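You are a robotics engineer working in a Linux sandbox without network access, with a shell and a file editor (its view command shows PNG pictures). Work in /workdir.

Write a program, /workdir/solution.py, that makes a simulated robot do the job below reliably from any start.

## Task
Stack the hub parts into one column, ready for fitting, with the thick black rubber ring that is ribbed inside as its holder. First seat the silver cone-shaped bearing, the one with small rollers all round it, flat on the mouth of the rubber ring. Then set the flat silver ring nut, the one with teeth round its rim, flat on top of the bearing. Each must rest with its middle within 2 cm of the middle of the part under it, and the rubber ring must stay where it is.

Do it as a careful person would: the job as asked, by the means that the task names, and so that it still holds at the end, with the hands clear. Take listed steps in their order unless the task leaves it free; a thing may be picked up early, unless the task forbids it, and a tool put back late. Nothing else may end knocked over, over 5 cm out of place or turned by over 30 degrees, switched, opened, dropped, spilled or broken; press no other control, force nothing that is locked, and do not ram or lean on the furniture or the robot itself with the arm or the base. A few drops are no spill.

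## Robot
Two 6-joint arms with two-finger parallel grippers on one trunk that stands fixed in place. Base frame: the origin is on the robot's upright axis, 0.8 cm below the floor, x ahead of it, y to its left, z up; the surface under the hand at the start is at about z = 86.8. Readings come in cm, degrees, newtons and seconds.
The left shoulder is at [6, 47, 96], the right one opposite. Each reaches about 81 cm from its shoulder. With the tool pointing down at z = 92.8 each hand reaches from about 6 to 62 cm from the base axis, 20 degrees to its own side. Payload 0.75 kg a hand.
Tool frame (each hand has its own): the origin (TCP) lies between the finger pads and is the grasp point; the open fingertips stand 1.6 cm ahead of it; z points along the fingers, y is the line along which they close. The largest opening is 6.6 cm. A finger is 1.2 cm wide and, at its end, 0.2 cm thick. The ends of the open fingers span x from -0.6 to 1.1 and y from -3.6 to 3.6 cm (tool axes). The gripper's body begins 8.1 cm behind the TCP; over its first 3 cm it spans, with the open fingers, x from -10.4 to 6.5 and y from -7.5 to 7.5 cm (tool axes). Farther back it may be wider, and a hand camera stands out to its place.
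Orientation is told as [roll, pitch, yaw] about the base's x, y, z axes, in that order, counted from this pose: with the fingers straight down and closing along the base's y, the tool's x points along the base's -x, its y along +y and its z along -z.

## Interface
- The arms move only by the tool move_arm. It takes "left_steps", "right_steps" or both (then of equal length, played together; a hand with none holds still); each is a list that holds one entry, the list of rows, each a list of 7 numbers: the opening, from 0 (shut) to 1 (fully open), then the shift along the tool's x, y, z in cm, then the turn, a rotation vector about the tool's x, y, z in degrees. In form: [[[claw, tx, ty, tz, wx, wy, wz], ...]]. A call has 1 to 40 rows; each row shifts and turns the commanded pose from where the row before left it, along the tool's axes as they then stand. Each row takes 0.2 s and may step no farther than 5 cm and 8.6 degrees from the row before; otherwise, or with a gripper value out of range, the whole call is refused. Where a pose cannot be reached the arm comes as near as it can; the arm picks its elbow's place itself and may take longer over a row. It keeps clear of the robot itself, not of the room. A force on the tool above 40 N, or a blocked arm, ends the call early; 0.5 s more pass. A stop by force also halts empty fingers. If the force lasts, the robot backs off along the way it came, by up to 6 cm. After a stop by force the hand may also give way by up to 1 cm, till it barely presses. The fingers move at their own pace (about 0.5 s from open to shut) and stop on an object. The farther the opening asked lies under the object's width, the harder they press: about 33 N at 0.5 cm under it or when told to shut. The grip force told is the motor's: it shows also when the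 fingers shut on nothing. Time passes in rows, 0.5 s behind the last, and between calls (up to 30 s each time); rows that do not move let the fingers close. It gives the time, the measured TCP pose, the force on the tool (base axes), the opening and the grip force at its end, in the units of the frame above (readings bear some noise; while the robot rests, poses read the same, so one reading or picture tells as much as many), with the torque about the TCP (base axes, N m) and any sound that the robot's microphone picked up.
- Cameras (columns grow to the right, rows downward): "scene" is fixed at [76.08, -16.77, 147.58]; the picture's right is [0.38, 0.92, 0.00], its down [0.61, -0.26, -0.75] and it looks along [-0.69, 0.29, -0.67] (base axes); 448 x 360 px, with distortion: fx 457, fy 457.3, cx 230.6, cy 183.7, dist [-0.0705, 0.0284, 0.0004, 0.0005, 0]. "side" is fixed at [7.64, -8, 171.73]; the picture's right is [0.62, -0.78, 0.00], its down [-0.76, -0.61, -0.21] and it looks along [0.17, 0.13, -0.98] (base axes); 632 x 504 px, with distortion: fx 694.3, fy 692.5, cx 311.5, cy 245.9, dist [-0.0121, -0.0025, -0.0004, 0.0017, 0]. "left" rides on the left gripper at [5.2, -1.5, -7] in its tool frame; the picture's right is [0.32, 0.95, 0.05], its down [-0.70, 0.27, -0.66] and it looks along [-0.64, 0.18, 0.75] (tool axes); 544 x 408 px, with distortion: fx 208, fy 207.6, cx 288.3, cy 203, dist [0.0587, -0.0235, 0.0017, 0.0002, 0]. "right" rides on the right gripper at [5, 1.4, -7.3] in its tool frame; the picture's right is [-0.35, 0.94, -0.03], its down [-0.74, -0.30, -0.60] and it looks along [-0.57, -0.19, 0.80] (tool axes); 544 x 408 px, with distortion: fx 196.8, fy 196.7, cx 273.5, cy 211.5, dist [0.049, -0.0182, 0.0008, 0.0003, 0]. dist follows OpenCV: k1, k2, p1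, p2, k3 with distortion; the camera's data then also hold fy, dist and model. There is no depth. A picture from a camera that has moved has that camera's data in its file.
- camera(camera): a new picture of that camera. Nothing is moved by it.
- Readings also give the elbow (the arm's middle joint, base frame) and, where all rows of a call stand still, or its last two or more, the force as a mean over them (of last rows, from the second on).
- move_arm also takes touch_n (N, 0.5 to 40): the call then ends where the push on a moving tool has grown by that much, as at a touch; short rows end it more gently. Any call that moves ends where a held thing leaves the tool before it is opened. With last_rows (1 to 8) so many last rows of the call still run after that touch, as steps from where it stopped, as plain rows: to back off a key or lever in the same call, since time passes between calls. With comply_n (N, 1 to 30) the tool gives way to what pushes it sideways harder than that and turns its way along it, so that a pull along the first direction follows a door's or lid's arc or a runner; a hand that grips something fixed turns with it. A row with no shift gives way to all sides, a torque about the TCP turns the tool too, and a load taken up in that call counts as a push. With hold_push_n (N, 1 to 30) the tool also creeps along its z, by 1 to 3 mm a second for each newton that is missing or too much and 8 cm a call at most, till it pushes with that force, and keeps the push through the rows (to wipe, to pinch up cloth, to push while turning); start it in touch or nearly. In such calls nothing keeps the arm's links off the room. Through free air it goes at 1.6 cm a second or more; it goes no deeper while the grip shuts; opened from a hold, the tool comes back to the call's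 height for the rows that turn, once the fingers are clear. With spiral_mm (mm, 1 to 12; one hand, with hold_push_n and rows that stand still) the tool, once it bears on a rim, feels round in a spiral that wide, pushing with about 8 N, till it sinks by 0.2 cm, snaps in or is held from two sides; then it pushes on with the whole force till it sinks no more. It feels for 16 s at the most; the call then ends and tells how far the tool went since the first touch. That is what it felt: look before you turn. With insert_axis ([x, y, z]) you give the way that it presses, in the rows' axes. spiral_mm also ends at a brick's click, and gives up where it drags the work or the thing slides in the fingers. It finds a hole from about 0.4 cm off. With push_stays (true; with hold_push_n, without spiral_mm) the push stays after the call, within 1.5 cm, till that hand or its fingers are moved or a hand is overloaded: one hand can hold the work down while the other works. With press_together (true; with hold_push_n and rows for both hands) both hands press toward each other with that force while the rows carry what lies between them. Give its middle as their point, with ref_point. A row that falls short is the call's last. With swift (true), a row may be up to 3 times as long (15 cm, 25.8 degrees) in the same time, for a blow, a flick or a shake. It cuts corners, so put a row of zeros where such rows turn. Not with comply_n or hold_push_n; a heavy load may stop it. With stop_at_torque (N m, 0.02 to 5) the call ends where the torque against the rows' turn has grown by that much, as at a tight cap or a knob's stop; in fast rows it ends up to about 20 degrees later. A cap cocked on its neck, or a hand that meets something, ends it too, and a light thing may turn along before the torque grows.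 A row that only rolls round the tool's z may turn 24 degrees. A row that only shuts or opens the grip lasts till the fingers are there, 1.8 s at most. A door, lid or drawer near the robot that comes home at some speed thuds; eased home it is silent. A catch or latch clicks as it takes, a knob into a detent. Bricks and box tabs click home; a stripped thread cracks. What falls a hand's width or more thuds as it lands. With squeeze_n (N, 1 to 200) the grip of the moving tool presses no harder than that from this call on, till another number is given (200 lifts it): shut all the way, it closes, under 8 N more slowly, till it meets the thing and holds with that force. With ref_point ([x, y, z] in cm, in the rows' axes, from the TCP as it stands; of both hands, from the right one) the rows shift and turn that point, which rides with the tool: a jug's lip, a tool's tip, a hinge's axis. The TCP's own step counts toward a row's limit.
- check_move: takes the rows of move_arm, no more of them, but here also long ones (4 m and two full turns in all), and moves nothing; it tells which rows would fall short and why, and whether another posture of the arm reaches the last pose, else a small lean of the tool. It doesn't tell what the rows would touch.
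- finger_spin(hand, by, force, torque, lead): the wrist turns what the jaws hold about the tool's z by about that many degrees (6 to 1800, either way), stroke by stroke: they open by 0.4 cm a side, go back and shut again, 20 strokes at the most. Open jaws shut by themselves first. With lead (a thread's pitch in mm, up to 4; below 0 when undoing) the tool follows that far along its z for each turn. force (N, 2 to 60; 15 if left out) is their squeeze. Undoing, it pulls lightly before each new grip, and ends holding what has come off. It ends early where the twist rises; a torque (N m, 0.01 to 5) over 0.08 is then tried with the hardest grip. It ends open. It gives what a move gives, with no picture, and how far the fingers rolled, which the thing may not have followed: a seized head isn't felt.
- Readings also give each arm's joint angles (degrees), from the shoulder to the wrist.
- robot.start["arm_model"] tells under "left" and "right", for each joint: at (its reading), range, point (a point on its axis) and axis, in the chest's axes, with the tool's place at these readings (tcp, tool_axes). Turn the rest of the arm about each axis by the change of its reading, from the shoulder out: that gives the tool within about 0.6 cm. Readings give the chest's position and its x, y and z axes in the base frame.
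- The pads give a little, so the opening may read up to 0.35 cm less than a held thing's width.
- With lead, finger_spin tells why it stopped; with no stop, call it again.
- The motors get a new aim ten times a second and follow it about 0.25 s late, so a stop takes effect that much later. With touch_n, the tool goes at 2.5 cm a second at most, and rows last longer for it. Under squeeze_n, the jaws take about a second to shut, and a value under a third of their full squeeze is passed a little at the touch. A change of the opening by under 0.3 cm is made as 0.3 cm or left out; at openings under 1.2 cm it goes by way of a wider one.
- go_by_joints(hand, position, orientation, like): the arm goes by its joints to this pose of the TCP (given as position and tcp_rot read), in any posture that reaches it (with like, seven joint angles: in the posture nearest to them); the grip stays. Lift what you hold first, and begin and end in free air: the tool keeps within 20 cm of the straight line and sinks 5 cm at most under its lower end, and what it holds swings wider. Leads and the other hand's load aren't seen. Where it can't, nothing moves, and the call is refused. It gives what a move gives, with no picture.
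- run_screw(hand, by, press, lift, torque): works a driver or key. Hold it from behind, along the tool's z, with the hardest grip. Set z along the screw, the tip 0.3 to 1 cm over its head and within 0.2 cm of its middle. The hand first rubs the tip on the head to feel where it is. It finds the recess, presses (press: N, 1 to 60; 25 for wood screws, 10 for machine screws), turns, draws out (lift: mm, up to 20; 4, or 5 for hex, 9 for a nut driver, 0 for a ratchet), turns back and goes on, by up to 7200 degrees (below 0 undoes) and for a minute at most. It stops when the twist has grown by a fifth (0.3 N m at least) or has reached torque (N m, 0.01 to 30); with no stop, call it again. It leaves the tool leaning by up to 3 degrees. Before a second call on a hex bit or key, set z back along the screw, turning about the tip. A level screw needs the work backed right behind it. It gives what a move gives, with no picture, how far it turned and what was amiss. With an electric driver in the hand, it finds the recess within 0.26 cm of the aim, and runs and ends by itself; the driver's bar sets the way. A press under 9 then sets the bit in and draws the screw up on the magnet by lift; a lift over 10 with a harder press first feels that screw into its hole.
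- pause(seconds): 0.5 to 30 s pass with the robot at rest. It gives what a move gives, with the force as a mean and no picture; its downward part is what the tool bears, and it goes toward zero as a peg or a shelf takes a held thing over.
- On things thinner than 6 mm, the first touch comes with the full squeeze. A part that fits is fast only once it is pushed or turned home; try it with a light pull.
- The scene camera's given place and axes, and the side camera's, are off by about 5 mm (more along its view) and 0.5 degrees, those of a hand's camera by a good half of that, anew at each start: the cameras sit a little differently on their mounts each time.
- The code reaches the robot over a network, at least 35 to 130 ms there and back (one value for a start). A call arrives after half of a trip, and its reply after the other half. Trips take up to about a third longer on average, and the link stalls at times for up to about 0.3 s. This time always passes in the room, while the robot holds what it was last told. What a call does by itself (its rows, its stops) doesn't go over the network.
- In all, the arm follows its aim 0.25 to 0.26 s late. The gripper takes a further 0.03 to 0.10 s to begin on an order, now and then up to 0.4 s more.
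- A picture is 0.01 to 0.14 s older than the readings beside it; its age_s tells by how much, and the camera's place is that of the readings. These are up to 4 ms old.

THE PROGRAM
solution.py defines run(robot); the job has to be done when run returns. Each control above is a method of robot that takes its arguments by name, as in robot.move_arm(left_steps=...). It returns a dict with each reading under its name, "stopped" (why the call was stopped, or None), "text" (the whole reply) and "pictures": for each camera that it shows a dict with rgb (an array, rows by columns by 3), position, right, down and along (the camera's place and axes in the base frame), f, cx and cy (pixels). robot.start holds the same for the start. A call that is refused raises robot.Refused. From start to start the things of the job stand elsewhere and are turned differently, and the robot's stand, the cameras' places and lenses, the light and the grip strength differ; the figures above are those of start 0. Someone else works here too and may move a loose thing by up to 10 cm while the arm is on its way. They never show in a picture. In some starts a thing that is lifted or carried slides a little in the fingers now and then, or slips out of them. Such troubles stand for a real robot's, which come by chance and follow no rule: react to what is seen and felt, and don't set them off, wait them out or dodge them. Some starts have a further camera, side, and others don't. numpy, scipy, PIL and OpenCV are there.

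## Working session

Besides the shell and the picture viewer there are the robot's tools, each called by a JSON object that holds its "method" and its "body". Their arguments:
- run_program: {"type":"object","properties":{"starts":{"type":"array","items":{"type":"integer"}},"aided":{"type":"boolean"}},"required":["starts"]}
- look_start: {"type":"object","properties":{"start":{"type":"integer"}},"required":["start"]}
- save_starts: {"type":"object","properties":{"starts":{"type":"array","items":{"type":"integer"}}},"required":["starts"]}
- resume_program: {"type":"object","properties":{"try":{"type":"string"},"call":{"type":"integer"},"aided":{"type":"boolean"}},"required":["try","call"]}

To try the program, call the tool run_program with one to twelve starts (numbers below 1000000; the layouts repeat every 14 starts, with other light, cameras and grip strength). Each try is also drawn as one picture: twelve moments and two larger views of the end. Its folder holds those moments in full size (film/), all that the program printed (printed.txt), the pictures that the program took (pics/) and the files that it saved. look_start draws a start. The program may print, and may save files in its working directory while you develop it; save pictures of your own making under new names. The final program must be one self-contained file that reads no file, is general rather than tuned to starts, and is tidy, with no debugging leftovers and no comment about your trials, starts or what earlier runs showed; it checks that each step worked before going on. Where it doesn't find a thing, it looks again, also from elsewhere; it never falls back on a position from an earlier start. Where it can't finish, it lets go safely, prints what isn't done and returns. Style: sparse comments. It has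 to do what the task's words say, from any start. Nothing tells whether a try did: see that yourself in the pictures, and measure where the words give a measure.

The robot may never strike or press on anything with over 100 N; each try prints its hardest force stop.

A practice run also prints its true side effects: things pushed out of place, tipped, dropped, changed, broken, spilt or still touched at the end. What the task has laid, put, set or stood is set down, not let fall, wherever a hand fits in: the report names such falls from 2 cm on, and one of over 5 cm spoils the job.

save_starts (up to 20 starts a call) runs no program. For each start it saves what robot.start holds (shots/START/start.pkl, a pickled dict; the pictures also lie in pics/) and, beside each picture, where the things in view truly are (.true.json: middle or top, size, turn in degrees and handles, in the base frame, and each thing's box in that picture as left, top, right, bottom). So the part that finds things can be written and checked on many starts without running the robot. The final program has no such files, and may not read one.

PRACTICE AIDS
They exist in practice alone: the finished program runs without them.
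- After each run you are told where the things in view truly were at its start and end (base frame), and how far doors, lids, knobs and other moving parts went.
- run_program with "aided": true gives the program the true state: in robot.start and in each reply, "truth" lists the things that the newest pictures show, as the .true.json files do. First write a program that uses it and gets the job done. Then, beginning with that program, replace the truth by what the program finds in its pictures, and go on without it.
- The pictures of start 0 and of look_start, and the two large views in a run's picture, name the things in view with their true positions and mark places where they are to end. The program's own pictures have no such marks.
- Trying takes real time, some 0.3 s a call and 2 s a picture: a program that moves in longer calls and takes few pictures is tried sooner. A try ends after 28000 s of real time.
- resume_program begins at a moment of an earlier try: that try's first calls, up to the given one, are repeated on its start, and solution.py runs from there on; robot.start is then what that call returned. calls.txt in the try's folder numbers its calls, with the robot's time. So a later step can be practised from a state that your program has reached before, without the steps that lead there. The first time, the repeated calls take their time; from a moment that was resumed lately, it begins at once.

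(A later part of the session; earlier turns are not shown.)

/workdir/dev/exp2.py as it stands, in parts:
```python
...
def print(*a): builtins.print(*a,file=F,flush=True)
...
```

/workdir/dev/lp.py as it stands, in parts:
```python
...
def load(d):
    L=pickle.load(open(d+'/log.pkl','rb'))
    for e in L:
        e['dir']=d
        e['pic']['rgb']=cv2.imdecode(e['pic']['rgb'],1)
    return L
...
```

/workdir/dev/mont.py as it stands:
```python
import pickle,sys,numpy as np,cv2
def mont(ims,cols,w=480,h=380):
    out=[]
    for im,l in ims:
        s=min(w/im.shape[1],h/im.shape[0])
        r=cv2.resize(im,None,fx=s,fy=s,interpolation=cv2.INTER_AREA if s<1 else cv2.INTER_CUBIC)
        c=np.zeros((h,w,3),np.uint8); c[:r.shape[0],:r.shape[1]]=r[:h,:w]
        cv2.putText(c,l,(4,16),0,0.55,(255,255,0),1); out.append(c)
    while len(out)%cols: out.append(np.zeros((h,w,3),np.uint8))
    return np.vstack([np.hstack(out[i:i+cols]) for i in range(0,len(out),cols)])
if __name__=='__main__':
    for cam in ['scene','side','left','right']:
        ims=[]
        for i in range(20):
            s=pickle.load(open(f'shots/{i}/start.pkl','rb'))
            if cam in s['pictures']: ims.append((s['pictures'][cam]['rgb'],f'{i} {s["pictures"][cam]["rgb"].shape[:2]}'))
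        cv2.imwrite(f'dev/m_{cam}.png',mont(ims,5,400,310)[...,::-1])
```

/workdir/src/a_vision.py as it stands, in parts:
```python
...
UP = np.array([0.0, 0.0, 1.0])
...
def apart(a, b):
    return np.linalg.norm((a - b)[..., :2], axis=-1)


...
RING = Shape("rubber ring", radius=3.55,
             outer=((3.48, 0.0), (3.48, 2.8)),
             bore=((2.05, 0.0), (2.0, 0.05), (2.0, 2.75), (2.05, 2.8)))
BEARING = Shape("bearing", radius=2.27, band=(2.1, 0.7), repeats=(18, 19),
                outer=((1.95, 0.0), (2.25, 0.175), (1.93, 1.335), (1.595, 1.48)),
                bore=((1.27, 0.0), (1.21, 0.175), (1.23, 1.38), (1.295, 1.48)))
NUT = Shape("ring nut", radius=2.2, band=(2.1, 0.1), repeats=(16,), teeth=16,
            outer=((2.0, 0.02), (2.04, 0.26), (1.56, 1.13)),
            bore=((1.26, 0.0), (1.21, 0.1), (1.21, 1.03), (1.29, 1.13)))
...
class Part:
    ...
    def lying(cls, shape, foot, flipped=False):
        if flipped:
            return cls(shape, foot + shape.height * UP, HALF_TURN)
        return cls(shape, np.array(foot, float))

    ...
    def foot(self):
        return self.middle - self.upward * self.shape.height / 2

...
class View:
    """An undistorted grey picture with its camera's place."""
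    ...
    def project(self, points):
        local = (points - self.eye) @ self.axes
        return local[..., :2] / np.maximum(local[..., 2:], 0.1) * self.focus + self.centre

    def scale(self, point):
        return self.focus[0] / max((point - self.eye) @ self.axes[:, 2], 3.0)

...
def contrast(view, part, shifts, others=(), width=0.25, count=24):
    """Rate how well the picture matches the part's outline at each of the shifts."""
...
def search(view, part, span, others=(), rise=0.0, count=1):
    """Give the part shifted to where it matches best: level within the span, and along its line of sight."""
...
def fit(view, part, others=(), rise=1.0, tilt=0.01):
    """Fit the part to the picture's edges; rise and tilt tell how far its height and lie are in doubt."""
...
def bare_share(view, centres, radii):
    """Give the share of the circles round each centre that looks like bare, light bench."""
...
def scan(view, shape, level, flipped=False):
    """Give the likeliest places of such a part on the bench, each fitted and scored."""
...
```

View /workdir/dev/p.png

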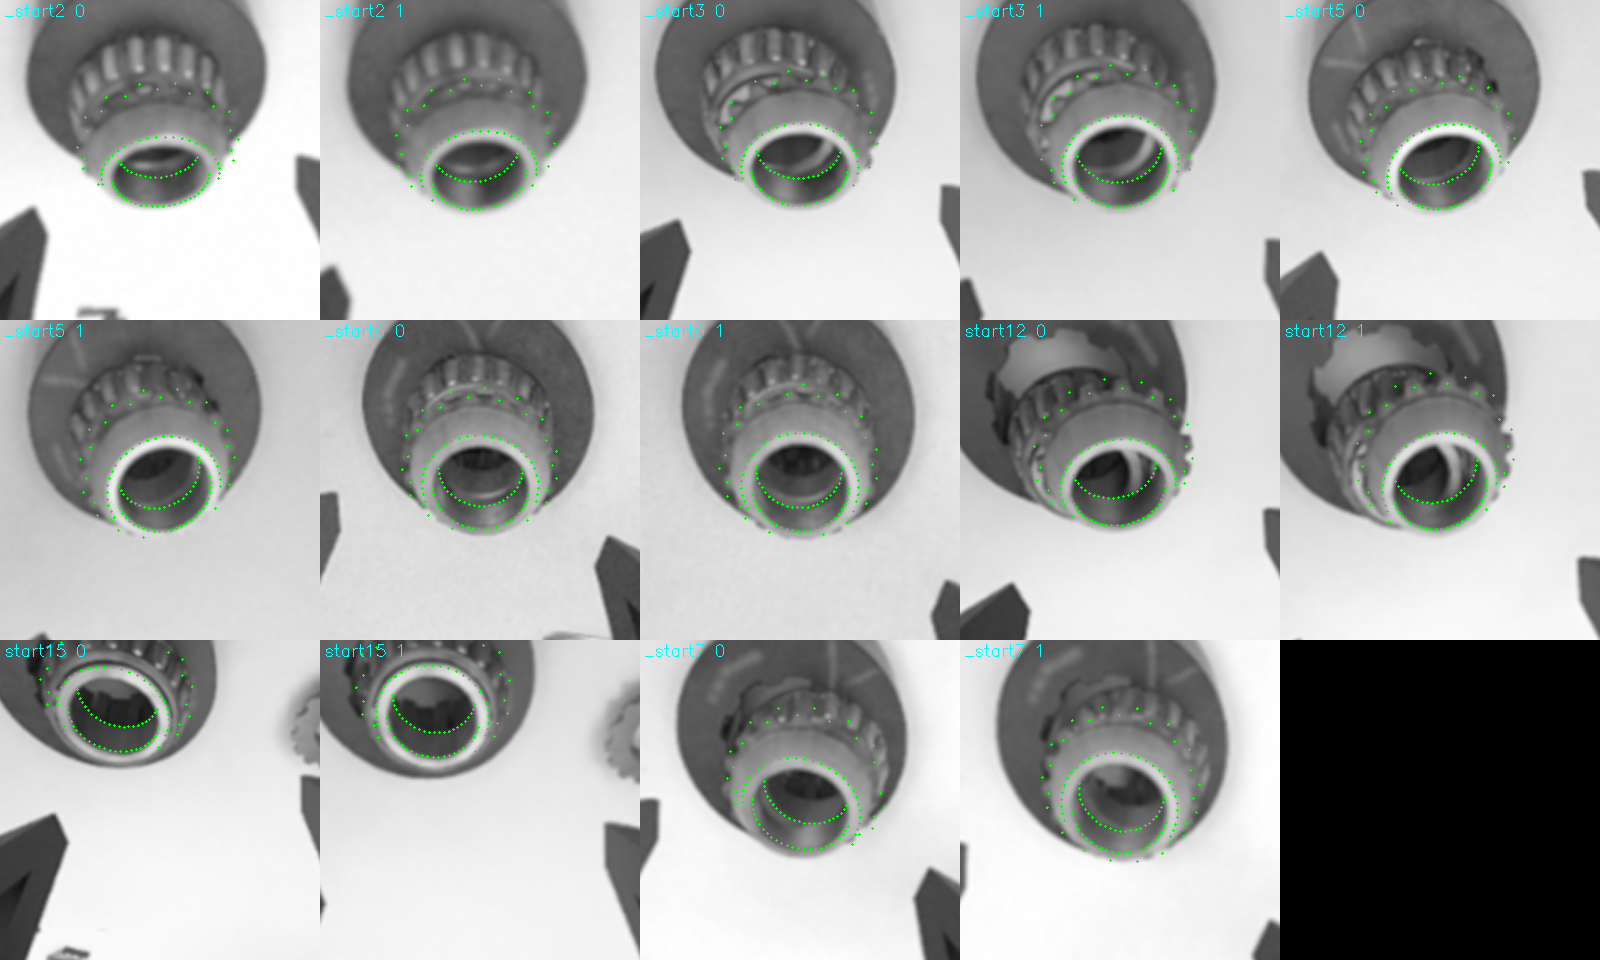

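```bash
cd /workdir && cat > dev/tscan.py <<'EOF'
import sys,pickle,json,time,os; os.environ['OMP_NUM_THREADS']='1'; os.environ['OPENBLAS_NUM_THREADS']='1'; sys.path.insert(0,'src')
from a_vision import *
from multiprocessing import Pool
N={'ribbed rubber ring':RING,'taper roller bearing':BEARING,'toothed ring nut':NUT}
def one(i):
    s=pickle.load(open(f'shots/{i}/start.pkl','rb')); out=[]
    T={N[t['name']]:np.array(t['centre']) for t in json.load(open(f'shots/{i}/pics/000_scene.true.json'))['things'] if t['name'] in N}
    for cam in ('scene','side','left','right'):
        if cam not in s['pictures']: continue
        v=View(s['pictures'][cam])
        for sh in T:
          for fl in {False, sh is not RING}:
            for rank,p in enumerate(scan(v,sh,86.3,fl)):
                c=contrast(v,p,np.zeros((1,3)))[0]
                lab=[k.name for k in T if apart(T[k],p.middle)<3.5]
                out.append((i,cam,sh.name+'_'*fl,rank,lab[0] if lab else '-',p.score,c,bare_share(v,p.foot[None],[sh.radius+sh.height+0.5,sh.radius+sh.height+2])[0],v.scale(p.middle),p.middle,apart(T[sh],p.middle)))
    return out
if __name__=='__main__':
    t=time.time(); R=sum(Pool(2).map(one,range(40)),[]); print(time.time()-t); pickle.dump(R,open('dev/scan.pkl','wb'))
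    np.set_printoptions(precision=2,suppress=True,linewidth=170)
    for cam in ('scene','side'):
      print(cam,len({r[0] for r in R if r[1]==cam}))
      for sh in sorted({r[2] for r in R}):
        for lab in [k.name for k in N.values()]+['-']:
            X=[r for r in R if r[1]==cam and r[2]==sh and r[4]==lab]
            if lab!='-': X=[max((r for r in X if r[0]==i),key=lambda r:r[5]) for i in {r[0] for r in X}]
            if X: print(' ',sh,'on',lab,len(X),*[np.percentile([r[k] for r in X],[0,10,50,90,100]) for k in (5,6,7)], np.percentile([r[10] for r in X],[50,100]) if lab==sh else '')
EOF
python3 dev/tscan.py; python3 - <<'EOF'
import pickle,json,numpy as np
for i in range(0,40):
    s=pickle.load(open(f'/workdir/shots/{i}/start.pkl','rb'))
    T={t['name']:t for t in json.load(open(f'/workdir/shots/{i}/pics/000_scene.true.json'))['things']}
    r=T['ribbed rubber ring']
    if i<16: print(i,s['left_position'],s['chest position'][2],round(r['centre'][2]-1.4,1),list(s['pictures']),[ (k,np.round(t['centre']).astype(int).tolist()) for k,t in T.items() if k not in ('ribbed rubber ring','taper roller bearing','toothed ring nut')])
EOF
```

```text
127.41633009910583
scene 40
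  bearing on rubber ring 3 [0.2  0.21 0.22 0.29 0.3 ] [0.25 0.27 0.32 0.33 0.34] [0.68 0.69 0.72 0.73 0.74] 
  bearing on bearing 40 [0.61 0.71 0.87 0.95 0.97] [0.63 0.71 0.8  0.9  0.93] [0.67 0.82 1.   1.   1.  ] [0.98 2.01]
  bearing on ring nut 37 [0.39 0.44 0.53 0.73 0.83] [0.45 0.52 0.61 0.69 0.82] [0.92 0.96 1.   1.   1.  ] 
  bearing on - 120 [0.1  0.17 0.26 0.35 0.58] [0.16 0.28 0.37 0.46 0.53] [0.31 0.46 0.71 0.92 1.  ] 
  bearing_ on rubber ring 1 [0.27 0.27 0.27 0.27 0.27] [0.18 0.18 0.18 0.18 0.18] [0.72 0.72 0.72 0.72 0.72] 
  bearing_ on bearing 7 [0.25 0.31 0.57 0.62 0.64] [0.14 0.21 0.53 0.73 0.81] [0.92 0.97 1.   1.   1.  ] 
  bearing_ on ring nut 26 [0.37 0.39 0.42 0.49 0.51] [0.31 0.39 0.6  0.74 0.78] [0.92 0.95 1.   1.   1.  ] 
  bearing_ on - 123 [0.17 0.21 0.28 0.51 0.67] [-0.19  0.21  0.3   0.41  0.86] [0.   0.06 0.49 1.   1.  ] 
  ring nut on rubber ring 10 [0.17 0.23 0.28 0.33 0.33] [0.28 0.28 0.35 0.42 0.42] [0.56 0.59 0.65 0.7  0.72] 
  ring nut on bearing 38 [0.61 0.67 0.74 0.8  0.85] [0.46 0.62 0.79 0.9  0.93] [0.69 0.86 1.   1.   1.  ] 
  ring nut on ring nut 35 [0.53 0.58 0.83 0.91 0.96] [0.54 0.65 0.76 0.85 0.89] [0.92 0.97 1.   1.   1.  ] [1.08 3.38]
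  ring nut on - 115 [0.11 0.18 0.29 0.41 0.63] [0.16 0.29 0.43 0.57 0.85] [0.33 0.51 0.74 0.95 1.  ] 
  ring nut_ on rubber ring 3 [0.21 0.23 0.31 0.36 0.37] [0.23 0.25 0.36 0.39 0.4 ] [0.53 0.54 0.61 0.66 0.67] 
  ring nut_ on bearing 32 [0.3  0.31 0.56 0.71 0.79] [0.26 0.33 0.45 0.65 0.75] [0.69 0.73 1.   1.   1.  ] 
  ring nut_ on ring nut 30 [0.29 0.55 0.77 0.82 0.83] [0.24 0.34 0.58 0.73 0.75] [0.83 0.92 1.   1.   1.  ] 
  ring nut_ on - 129 [0.12 0.21 0.33 0.62 0.79] [0.06 0.27 0.37 0.51 0.8 ] [0.   0.42 0.58 1.   1.  ] 
  rubber ring on rubber ring 40 [0.79 0.88 0.91 0.96 0.98] [0.62 0.71 0.8  0.88 0.91] [0.6  0.89 1.   1.   1.  ] [0.7  2.11]
  rubber ring on bearing 1 [0.31 0.31 0.31 0.31 0.31] [0.25 0.25 0.25 0.25 0.25] [0.57 0.57 0.57 0.57 0.57] 
  rubber ring on - 111 [0.07 0.18 0.28 0.45 0.52] [-0.04  0.16  0.29  0.34  0.42] [0.01 0.28 0.44 0.6  0.79] 
side 40
  bearing on bearing 39 [0.52 0.83 0.94 0.96 0.97] [0.49 0.58 0.79 0.85 0.93] [0.46 0.72 0.94 1.   1.  ] [0.86 1.66]
  bearing on ring nut 39 [0.56 0.61 0.77 0.85 0.85] [0.49 0.64 0.74 0.84 0.97] [0.6  0.75 0.99 1.   1.  ] 
  bearing on - 122 [0.06 0.17 0.23 0.31 0.43] [0.09 0.28 0.35 0.47 0.56] [0.28 0.56 0.86 0.99 1.  ] 
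  bearing_ on bearing 16 [0.28 0.3  0.37 0.41 0.5 ] [0.25 0.34 0.67 0.75 0.82] [0.49 0.59 0.93 1.   1.  ] 
  bearing_ on ring nut 25 [0.23 0.28 0.39 0.48 0.55] [0.28 0.45 0.69 0.84 0.88] [0.33 0.69 0.99 1.   1.  ] 
  bearing_ on - 141 [0.12 0.18 0.24 0.3  0.39] [0.14 0.24 0.31 0.37 0.66] [0.   0.04 0.39 0.67 1.  ] 
  ring nut on bearing 37 [0.22 0.67 0.75 0.8  0.82] [0.36 0.52 0.65 0.81 0.88] [0.51 0.76 0.96 1.   1.  ] 
  ring nut on ring nut 37 [0.68 0.82 0.91 0.95 1.  ] [0.57 0.62 0.71 0.84 0.98] [0.62 0.78 1.   1.   1.  ] [0.82 1.9 ]
  ring nut on - 126 [0.11 0.16 0.25 0.35 0.46] [0.16 0.26 0.35 0.57 0.71] [0.35 0.6  0.88 0.97 1.  ] 
  ring nut_ on rubber ring 2 [0.23 0.24 0.25 0.27 0.27] [0.09 0.11 0.19 0.28 0.3 ] [0.56 0.57 0.6  0.64 0.65] 
  ring nut_ on bearing 25 [0.34 0.49 0.71 0.76 0.78] [0.21 0.27 0.39 0.45 0.62] [0.53 0.74 0.96 1.   1.  ] 
  ring nut_ on ring nut 26 [0.39 0.62 0.78 0.82 0.84] [0.27 0.28 0.42 0.53 0.63] [0.64 0.72 0.99 1.   1.  ] 
  ring nut_ on - 146 [0.12 0.23 0.31 0.41 0.54] [0.12 0.27 0.34 0.49 0.67] [0.28 0.53 0.72 0.95 1.  ] 
  rubber ring on rubber ring 40 [0.38 0.65 0.83 1.   1.  ] [0.5  0.61 0.69 0.78 0.79] [0.56 0.71 0.92 1.   1.  ] [0.82 2.16]
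  rubber ring on bearing 2 [0.22 0.24 0.29 0.34 0.35] [0.24 0.25 0.29 0.33 0.34] [0.46 0.49 0.63 0.77 0.81] 
  rubber ring on ring nut 1 [0.33 0.33 0.33 0.33 0.33] [0.32 0.32 0.32 0.32 0.32] [0.4 0.4 0.4 0.4 0.4] 
  rubber ring on - 139 [0.13 0.19 0.27 0.38 0.52] [0.15 0.25 0.32 0.44 0.53] [0.01 0.33 0.57 0.81 0.89] 
0 [32.81, 13.42, 104.58] 96.0 86.8 ['scene', 'right', 'left', 'side'] [('push-fit air connector', [62, -17, 88]), ('rusty stud hook', [61, 9, 88]), ('rusty mounting plate', [62, -10, 87]), ('long guard bracket', [62, 6, 88]), ('adjustable link rod', [64, 2, 88]), ('bolt gauge block', [55, -43, 89]), ('grey mounting plate', [69, -3, 88]), ('rod end', [69, 7, 88]), ('air tube', [73, -24, 87]), ('stepped clamp', [69, 25, 87]), ('slide clip', [72, 15, 87]), ('long link strap', [74, -8, 87])]
1 [31.49, 16.37, 104.36] 96.02 86.4 ['scene', 'right', 'left', 'side'] [('rusty stud hook', [62, 12, 88]), ('push-fit air connector', [65, -15, 88]), ('rusty mounting plate', [65, -9, 87]), ('long guard bracket', [65, 8, 87]), ('adjustable link rod', [68, 4, 87]), ('stepped clamp', [69, 20, 87]), ('parts scale tare button', [59, 44, 88]), ('grey mounting plate', [73, -4, 87]), ('air tube', [73, -23, 87]), ('bolt gauge block', [59, -44, 89])]
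2 [34.65, 23.54, 108.52] 95.99 86.9 ['scene', 'right', 'left', 'side'] [('rusty stud hook', [62, 19, 88]), ('push-fit air connector', [65, -12, 88]), ('rusty mounting plate', [64, -6, 88]), ('long guard bracket', [63, 11, 88]), ('bolt gauge block', [60, -40, 89]), ('stepped clamp', [69, 30, 88]), ('adjustable link rod', [66, 7, 88]), ('air tube', [73, -19, 87]), ('slide clip', [72, 20, 87]), ('rod end', [70, 12, 88]), ('parts scale', [62, 53, 88])]
3 [30.83, 17.39, 108.1] 96.02 86.6 ['scene', 'right', 'left', 'side'] [('push-fit air connector', [65, -15, 88]), ('rusty mounting plate', [65, -8, 87]), ('long guard bracket', [63, 8, 88]), ('bolt gauge block', [55, -41, 89]), ('adjustable link rod', [68, 4, 88]), ('rusty stud hook', [67, 15, 88]), ('parts scale tare button', [59, 45, 88]), ('air tube', [72, -22, 87]), ('grey mounting plate', [74, 0, 87]), ('stepped clamp', [70, 23, 87])]
4 [33.05, 71.34, 102.24] 96.0 85.5 ['scene', 'right', 'left', 'side'] [('scouring pad', [35, 74, 86]), ('grease brush', [36, 88, 86]), ('grease tin', [51, 74, 88]), ('spray bottle', [57, 89, 99]), ('cleaner timer dial', [67, 62, 92]), ('cleaner power switch', [68, 74, 92]), ('cleaner start button', [68, 69, 91]), ('parts scale tare button', [53, 40, 87]), ('vice jaw', [27, 110, 92]), ('parts scale', [61, 46, 86]), ('push-fit air connector', [60, -20, 87]), ('rusty mounting plate', [60, -13, 86]), ('cleaner lid', [77, 67, 103])]
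5 [37.43, 23.64, 105.44] 96.01 85.1 ['scene', 'right', 'left', 'side'] [('rusty mounting plate', [62, -10, 86]), ('push-fit air connector', [61, -17, 86]), ('parts scale tare button', [56, 45, 87]), ('rusty stud hook', [60, 8, 86]), ('stepped clamp', [67, 20, 86]), ('adjustable link rod', [64, 2, 86]), ('long guard bracket', [62, 6, 86]), ('grey mounting plate', [69, -3, 86]), ('channel bracket', [73, 27, 87]), ('slide clip', [72, 15, 86]), ('rod end', [70, 7, 86]), ('air tube', [69, -24, 86]), ('parts scale', [65, 49, 86])]
6 [31.4, 27.65, 116.14] 95.99 86.7 ['scene', 'right', 'left', 'side'] [('rusty mounting plate', [61, -2, 87]), ('push-fit air connector', [61, -8, 88]), ('adjustable link rod', [63, 11, 88]), ('long guard bracket', [60, 14, 88]), ('rusty stud hook', [57, 22, 88]), ('stepped clamp', [62, 30, 87]), ('grey mounting plate', [70, 7, 88]), ('rod end', [68, 16, 88])]
7 [28.12, 7.29, 108.53] 96.01 85.4 ['scene', 'right', 'left', 'side'] [('push-fit air connector', [63, -22, 87]), ('rusty mounting plate', [63, -16, 86]), ('adjustable link rod', [67, -4, 86]), ('long guard bracket', [65, 0, 86]), ('rusty stud hook', [67, 9, 86])]
8 [37.73, 30.46, 108.89] 96.0 86.1 ['scene', 'right', 'left', 'side'] [('parts scale tare button', [55, 43, 88]), ('rusty stud hook', [60, 20, 87]), ('parts scale', [58, 53, 87]), ('stepped clamp', [68, 28, 87]), ('long guard bracket', [62, 12, 87]), ('rusty mounting plate', [64, -5, 87]), ('push-fit air connector', [64, -11, 87]), ('adjustable link rod', [64, 8, 87]), ('channel bracket', [73, 36, 88]), ('slide clip', [72, 21, 87]), ('rod end', [69, 13, 87]), ('tall panel bracket', [77, 30, 88])]
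9 [32.93, 13.17, 105.88] 96.02 85.4 ['scene', 'right', 'left', 'side'] [('rusty mounting plate', [63, -20, 86]), ('push-fit air connector', [63, -26, 87]), ('rusty stud hook', [62, 0, 86]), ('long guard bracket', [63, -4, 86]), ('adjustable link rod', [66, -7, 86]), ('parts scale tare button', [59, 36, 87]), ('stepped clamp', [69, 11, 86]), ('grey mounting plate', [74, -14, 86])]
10 [36.9, 19.72, 103.12] 96.0 85.3 ['scene', 'right', 'left', 'side'] [('rusty stud hook', [59, 13, 86]), ('parts scale tare button', [56, 42, 87]), ('push-fit air connector', [63, -18, 87]), ('stepped clamp', [66, 24, 86]), ('rusty mounting plate', [63, -11, 86]), ('long guard bracket', [63, 5, 86]), ('adjustable link rod', [65, 2, 86]), ('slide clip', [73, 16, 86]), ('rod end', [70, 6, 86]), ('air tube', [70, -25, 86]), ('bolt gauge block', [56, -44, 88]), ('parts scale', [64, 48, 86]), ('amber reflector', [76, 10, 86])]
11 [31.4, 16.46, 106.92] 96.01 86.4 ['scene', 'right', 'left', 'side'] [('rusty stud hook', [61, 19, 88]), ('long guard bracket', [62, 11, 87]), ('adjustable link rod', [64, 7, 87]), ('bolt gauge block', [52, -37, 89]), ('push-fit air connector', [62, -12, 88]), ('rusty mounting plate', [62, -6, 87]), ('stepped clamp', [68, 29, 87]), ('parts scale tare button', [55, 48, 88]), ('rod end', [70, 12, 87])]
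12 [42.23, 31.85, 106.52] 95.99 86.1 ['scene', 'right', 'left', 'side'] [('parts scale tare button', [54, 51, 88]), ('rusty stud hook', [62, 20, 87]), ('stepped clamp', [72, 32, 87]), ('long guard bracket', [65, 13, 87]), ('parts scale', [64, 55, 87]), ('slide clip', [75, 22, 87]), ('adjustable link rod', [68, 9, 87]), ('rod end', [73, 14, 87]), ('amber reflector', [79, 18, 86]), ('tall panel bracket', [83, 32, 88])]
13 [38.53, 23.57, 104.03] 96.0 86.2 ['scene', 'right', 'left', 'side'] [('rusty stud hook', [62, 16, 87]), ('stepped clamp', [66, 25, 87]), ('long guard bracket', [63, 10, 87]), ('push-fit air connector', [66, -12, 88]), ('rusty mounting plate', [65, -6, 87]), ('adjustable link rod', [66, 7, 87]), ('channel bracket', [69, 34, 88]), ('slide clip', [72, 20, 87]), ('rod end', [71, 12, 87]), ('parts scale', [60, 52, 87]), ('amber reflector', [76, 13, 87]), ('tall panel bracket', [80, 22, 88])]
14 [31.05, 17.06, 111.45] 96.0 86.8 ['scene', 'right', 'left', 'side'] [('push-fit air connector', [62, -17, 88]), ('rusty mounting plate', [62, -10, 87]), ('rusty stud hook', [61, 9, 88]), ('bolt gauge block', [55, -43, 89]), ('long guard bracket', [62, 6, 88]), ('adjustable link rod', [64, 2, 88]), ('air tube', [69, -25, 87])]
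15 [30.47, 74.21, 109.17] 96.0 86.4 ['scene', 'right', 'left', 'side'] [('scouring pad', [42, 78, 87]), ('grease brush', [43, 93, 87]), ('grease tin', [58, 79, 88]), ('spray bottle', [64, 94, 100]), ('vice jaw', [34, 114, 93]), ('vice screw bar', [24, 114, 91]), ('push-fit air connector', [65, -15, 88])]
```

View /workdir/dev/m_scene.png

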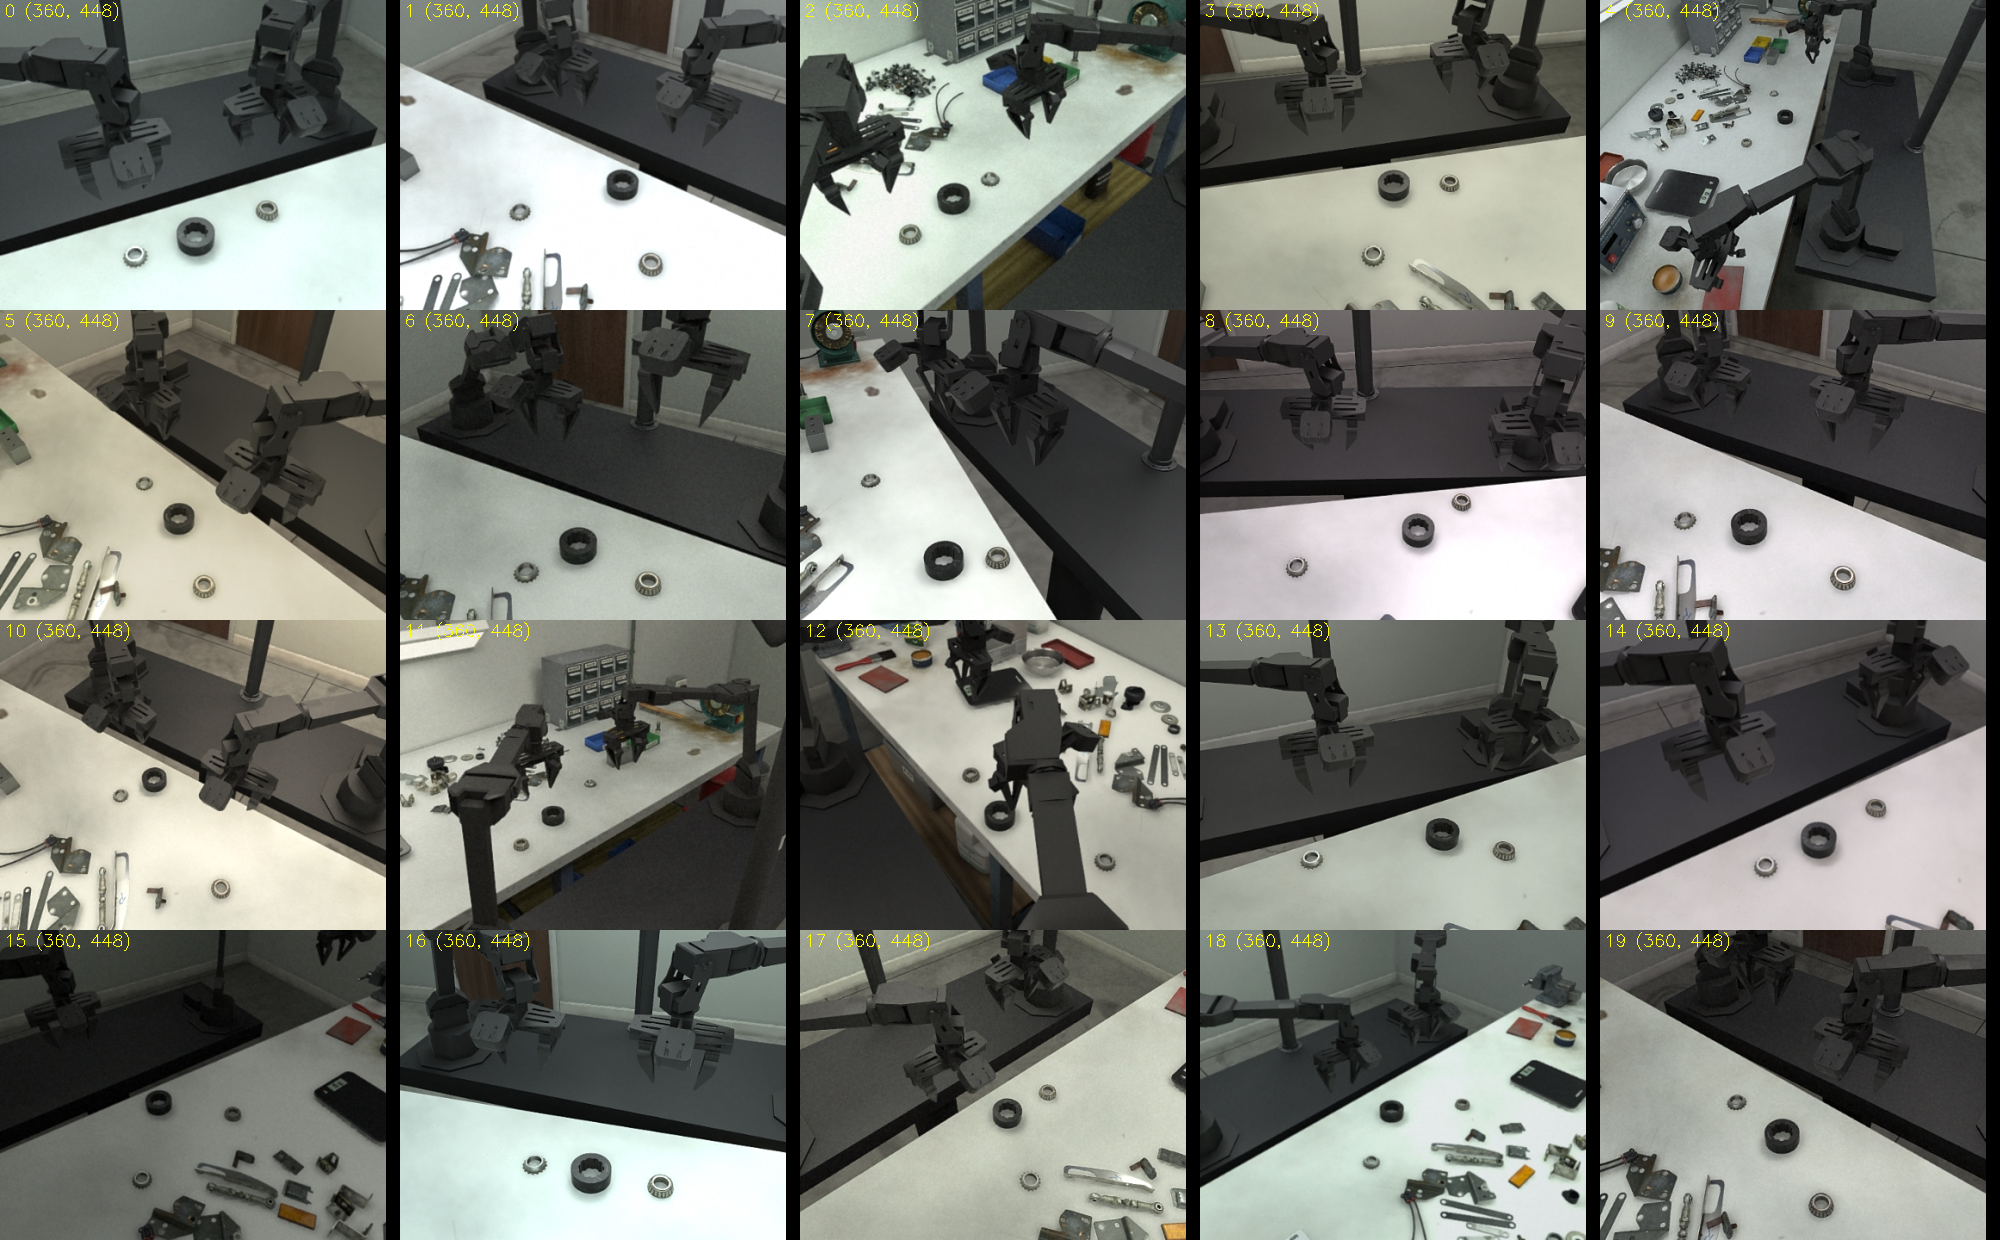

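```bash
cd /workdir && cat > dev/x.py <<'EOF'
import sys,pickle,json; sys.path.insert(0,'src'); sys.path.insert(0,'dev')
from a_vision import *
from mont import mont
np.set_printoptions(precision=2,suppress=True,linewidth=170)
R=pickle.load(open('dev/scan.pkl','rb')); ims=[]
for cam in ('scene','side'):
  for i in range(40):
    X=[r for r in R if r[0]==i and r[1]==cam and r[2]=='ring nut' and r[4]=='ring nut']
    if X and max(r[5] for r in X)>0.6: continue
    s=pickle.load(open(f'shots/{i}/start.pkl','rb')); v=View(s['pictures'][cam])
    c=[np.array(t['centre']) for t in json.load(open(f'shots/{i}/pics/000_scene.true.json'))['things'] if t['name']=='toothed ring nut'][0]
    p=search(v,Part.lying(NUT,c-0.56*UP),2.)[0]; f=fit(v,p)
    print(cam,i,c,[round(r[5],2) for r in X],'contrast',contrast(v,p,np.zeros((1,3)),width=0.3),'fit %.2f'%f.score,f.middle-c,'scale %.1f'%v.scale(c), 'r.3: %.2f'%fit(v,p,rise=0.1).score)
    u=v.project(p.middle); k=200/(8*v.scale(c)); M=np.array([[k,0,100-k*u[0]],[0,k,100-k*u[1]]])
    ims.append((cv2.warpAffine(np.asarray(s['pictures'][cam]['rgb'],np.uint8)[...,::-1].copy(),M,(200,200),flags=cv2.INTER_CUBIC),f'{cam}{i}'))
cv2.imwrite('dev/p.png',mont(ims,7,200,200))
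for r in R:
    if r[4]=='-' and r[5]>0.52: print(r[:4],np.array(r[5:9]),r[9])
EOF
python3 dev/x.py | cut -c1-150 | head -90
```

```text
scene 1 [ 53.8 -10.3  87. ] [np.float32(0.57)] contrast [0.86] fit 0.57 [0.56 1.14 1.87] scale 5.6 r.3: 0.46
scene 2 [41.6 -7.4 87.4] [] contrast [0.81] fit 0.59 [-2.28  2.99  3.23] scale 5.0 r.3: 0.47
scene 6 [47.4  8.9 87.3] [np.float32(0.53)] contrast [0.82] fit 0.51 [1.6  2.22 1.39] scale 6.5 r.3: 0.48
scene 7 [ 46.5 -26.4  85.9] [] contrast [0.76] fit 0.64 [0.81 4.05 3.46] scale 5.0 r.3: 0.40
scene 11 [ 47.5 -16.7  87. ] [np.float32(0.55)] contrast [0.65] fit 0.55 [-2.34  1.71  1.92] scale 3.3 r.3: 0.47
scene 26 [ 46.4 -14.1  86.7] [] contrast [0.77] fit 0.57 [-2.28  2.71  3.41] scale 4.3 r.3: 0.45
scene 29 [ 53.8 -10.3  87. ] [np.float32(0.59)] contrast [0.78] fit 0.60 [1.01 3.55 2.9 ] scale 5.2 r.3: 0.44
scene 31 [52.9 -5.4 87.1] [np.float32(0.56)] contrast [0.75] fit 0.57 [0.23 1.19 2.65] scale 5.9 r.3: 0.52
scene 33 [ 37.3 -10.1  85.6] [] contrast [0.83] fit 0.55 [2.28 2.62 1.93] scale 4.6 r.3: 0.53
scene 35 [ 46.5 -26.4  85.9] [] contrast [0.68] fit 0.53 [2.69 4.26 2.54] scale 5.3 r.3: 0.37
side 11 [ 47.5 -16.7  87. ] [] contrast [0.36] fit 0.80 [-0.39  0.13  2.23] scale 6.6 r.3: 0.74
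side 13 [ 34.2 -14.7  86.8] [] contrast [0.38] fit 0.85 [-0.89 -0.19  2.16] scale 7.4 r.3: 0.82
side 16 [41.6 -7.4 87.4] [] contrast [0.26] fit 0.30 [ 0.07 -0.34 -5.  ] scale 8.5 r.3: 0.26
(0, 'scene', 'bearing_', 1) [0.62 0.51 1.   5.29] [29.31 19.01 81.73]
(0, 'scene', 'ring nut_', 1) [0.64 0.66 1.   5.47] [30.75 17.9  83.86]
(0, 'left', 'ring nut_', 1) [0.56 0.5  0.81 4.71] [64.88  9.61 83.64]
(1, 'scene', 'bearing_', 0) [0.56 0.55 1.   5.62] [44.99 16.86 79.6 ]
(1, 'scene', 'rubber ring', 1) [0.52 0.31 0.49 5.05] [ 59.3  -41.5   88.46]
(1, 'left', 'bearing_', 0) [0.65 0.45 1.   4.67] [51.25 22.76 83.35]
(1, 'left', 'ring nut', 0) [0.72 0.86 1.   5.34] [48.1  21.74 86.82]
(1, 'left', 'ring nut', 3) [0.65 0.66 0.64 3.8 ] [70.36 21.4  86.74]
(1, 'left', 'ring nut_', 0) [0.64 0.76 1.   4.55] [52.05 23.01 82.73]
(1, 'left', 'ring nut_', 2) [0.59 0.32 0.86 4.32] [60.6  17.01 85.5 ]
(1, 'left', 'ring nut_', 4) [0.53 0.46 0.83 4.4 ] [62.06 28.86 89.8 ]
(2, 'scene', 'ring nut', 0) [0.6  0.8  1.   5.24] [39.43 -4.52 90.49]
(2, 'left', 'ring nut_', 0) [0.52 0.45 0.93 4.12] [65.2  19.83 84.67]
(2, 'right', 'bearing_', 0) [0.52 0.63 0.69 6.36] [43.79 19.96 86.9 ]
(2, 'right', 'ring nut_', 3) [0.56 0.3  0.71 3.28] [71.75 -8.74 81.58]
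(4, 'scene', 'bearing', 1) [0.58 0.52 1.   2.29] [ 47.41 -22.77  83.34]
(4, 'scene', 'ring nut_', 1) [0.73 0.63 0.61 2.4 ] [ 68.95 -13.07  87.93]
(4, 'scene', 'ring nut_', 4) [0.58 0.48 0.79 2.81] [66.84 14.44 90.37]
(4, 'right', 'ring nut', 0) [0.78 0.83 1.   4.3 ] [ 43.04 -14.41  87.29]
(4, 'right', 'ring nut_', 1) [0.54 0.57 0.42 3.49] [64.02 -4.76 89.21]
(5, 'scene', 'ring nut_', 0) [0.71 0.36 1.   4.99] [39.7  -5.11 91.08]
(5, 'left', 'ring nut', 1) [0.54 0.63 0.93 4.39] [64.41 18.23 88.13]
(5, 'left', 'ring nut_', 1) [0.54 0.52 0.83 4.16] [64.73 17.72 85.87]
(6, 'scene', 'ring nut_', 1) [0.56 0.37 0.96 7.18] [50.85 12.95 91.52]
(6, 'left', 'ring nut_', 2) [0.56 0.39 0.93 3.51] [64.67 32.18 87.56]
(6, 'left', 'ring nut_', 4) [0.58 0.4  0.92 3.94] [58.92 31.69 90.32]
(6, 'right', 'ring nut_', 3) [0.54 0.67 0.43 4.57] [65.56 -3.73 88.14]
(7, 'scene', 'ring nut', 1) [0.63 0.8  1.   5.33] [ 47.35 -22.1   89.54]
(7, 'scene', 'ring nut_', 0) [0.79 0.54 1.   5.69] [ 48.12 -17.44  92.98]
(7, 'left', 'ring nut_', 0) [0.55 0.45 0.93 3.35] [69.67 10.23 82.8 ]
(8, 'left', 'ring nut', 1) [0.53 0.76 0.85 3.98] [66.87 20.43 89.08]
(9, 'scene', 'ring nut_', 1) [0.54 0.38 1.   6.28] [ 51.92 -11.72  91.53]
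(9, 'left', 'ring nut', 1) [0.55 0.74 0.72 3.94] [69.61  7.66 85.94]
(9, 'left', 'ring nut', 3) [0.58 0.57 0.92 3.52] [71.   13.34 81.63]
(9, 'right', 'rubber ring', 1) [0.55 0.36 0.58 5.47] [ 61.63 -16.78  88.09]
(10, 'left', 'ring nut_', 3) [0.58 0.54 0.83 4.52] [64.68 24.93 89.46]
(11, 'scene', 'bearing_', 0) [0.56 0.39 1.   3.88] [41.52 16.51 82.1 ]
(11, 'scene', 'ring nut_', 0) [0.6  0.61 1.   3.88] [41.7  16.43 82.21]
(11, 'scene', 'ring nut_', 1) [0.68 0.48 1.   3.46] [ 43.87 -13.78  90.07]
(11, 'scene', 'ring nut_', 4) [0.56 0.28 0.53 2.98] [ 60.08 -32.94  88.96]
(11, 'left', 'ring nut', 1) [0.67 0.54 0.93 3.62] [65.98 31.18 87.86]
(11, 'left', 'ring nut_', 1) [0.6  0.48 0.9  3.21] [70.74 34.03 84.58]
(11, 'right', 'ring nut_', 3) [0.69 0.43 0.56 4.03] [69.3  31.83 84.13]
(11, 'right', 'ring nut_', 4) [0.53 0.32 0.69 3.38] [65.08 -8.34 81.84]
(12, 'scene', 'bearing_', 1) [0.54 0.23 0.96 4.21] [39.04 28.77 81.57]
(12, 'left', 'ring nut_', 0) [0.53 0.29 0.76 5.08] [61.62 23.11 87.32]
(12, 'right', 'ring nut_', 4) [0.54 0.32 0.68 3.28] [65.57 -7.55 87.71]
(13, 'scene', 'bearing_', 1) [0.67 0.4  1.   5.06] [39.88 28.15 79.84]
(13, 'left', 'ring nut_', 1) [0.53 0.53 0.92 5.04] [65.71 15.34 85.83]
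(14, 'scene', 'bearing_', 1) [0.6  0.32 1.   4.87] [30.19 20.35 82.2 ]
(14, 'scene', 'ring nut_', 1) [0.61 0.4  1.   5.02] [31.35 18.99 84.15]
(14, 'left', 'ring nut_', 1) [0.56 0.48 0.92 3.75] [63.94  9.52 84.33]
(15, 'side', 'rubber ring', 1) [0.52 0.49 0.75 5.35] [ 44.89 -29.13  88.86]
(15, 'right', 'ring nut_', 1) [0.54 0.31 0.72 3.28] [ 65.38 -41.36  86.38]
(16, 'left', 'ring nut_', 1) [0.53 0.5  0.92 4.36] [65.77 20.97 85.47]
(16, 'right', 'ring nut_', 3) [0.56 0.32 0.68 3.03] [71.08 -9.29 81.56]
(17, 'scene', 'ring nut_', 1) [0.74 0.52 1.   4.27] [36.07 18.17 83.48]
(17, 'right', 'ring nut_', 3) [0.71 0.54 0.58 3.88] [78.12 -3.22 80.96]
(18, 'scene', 'ring nut', 1) [0.53 0.83 1.   4.08] [50.68 12.94 91.15]
(18, 'left', 'ring nut_', 1) [0.56 0.53 0.92 5.09] [61.54  9.14 83.01]
(19, 'scene', 'rubber ring', 2) [0.52 0.33 0.35 4.  ] [ 19.47 -48.47  88.82]
(19, 'scene', 'ring nut_', 1) [0.64 0.33 1.   5.6 ] [39.95 -5.96 91.75]
(19, 'right', 'bearing', 1) [0.85 0.82 0.72 5.34] [43.62 19.83 84.86]
(19, 'right', 'bearing_', 0) [0.58 0.5  0.75 4.75] [46.43 23.49 81.11]
(19, 'right', 'ring nut', 1) [0.6  0.89 0.74 5.48] [43.05 19.09 85.69]
(20, 'left', 'ring nut_', 2) [0.6  0.71 1.   5.28] [55.71 31.56 93.18]
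(20, 'left', 'ring nut_', 3) [0.54 0.4  0.67 3.99] [69.1  23.48 85.98]
(20, 'right', 'ring nut', 1) [0.56 0.46 0.58 4.85] [66.3  33.75 82.99]
(21, 'left', 'ring nut_', 1) [0.59 0.45 0.93 5.4 ] [67.25  9.78 84.2 ]
(21, 'right', 'ring nut_', 4) [0.54 0.31 0.64 4.39] [ 61.32 -18.51  84.07]
(22, 'left', 'ring nut', 3) [0.52 0.49 0.89 4.07] [69.27 27.1  86.75]
(22, 'left', 'ring nut_', 0) [0.56 0.49 0.92 4.08] [64.51 20.11 82.53]
(22, 'left', 'ring nut_', 1) [0.59 0.52 0.64 7.97] [41.28 -7.91 89.56]
(22, 'right', 'ring nut_', 3) [0.55 0.32 0.64 3.94] [62.28 -7.38 85.16]
(23, 'scene', 'ring nut', 1) [0.6  0.85 1.   4.96] [47.79 14.83 89.81]
(23, 'side', 'ring nut_', 1) [0.54 0.4  0.75 7.18] [62.96 -9.57 84.64]
(23, 'left', 'bearing', 3) [0.55 0.52 0.79 4.18] [75.68  7.01 82.41]
```

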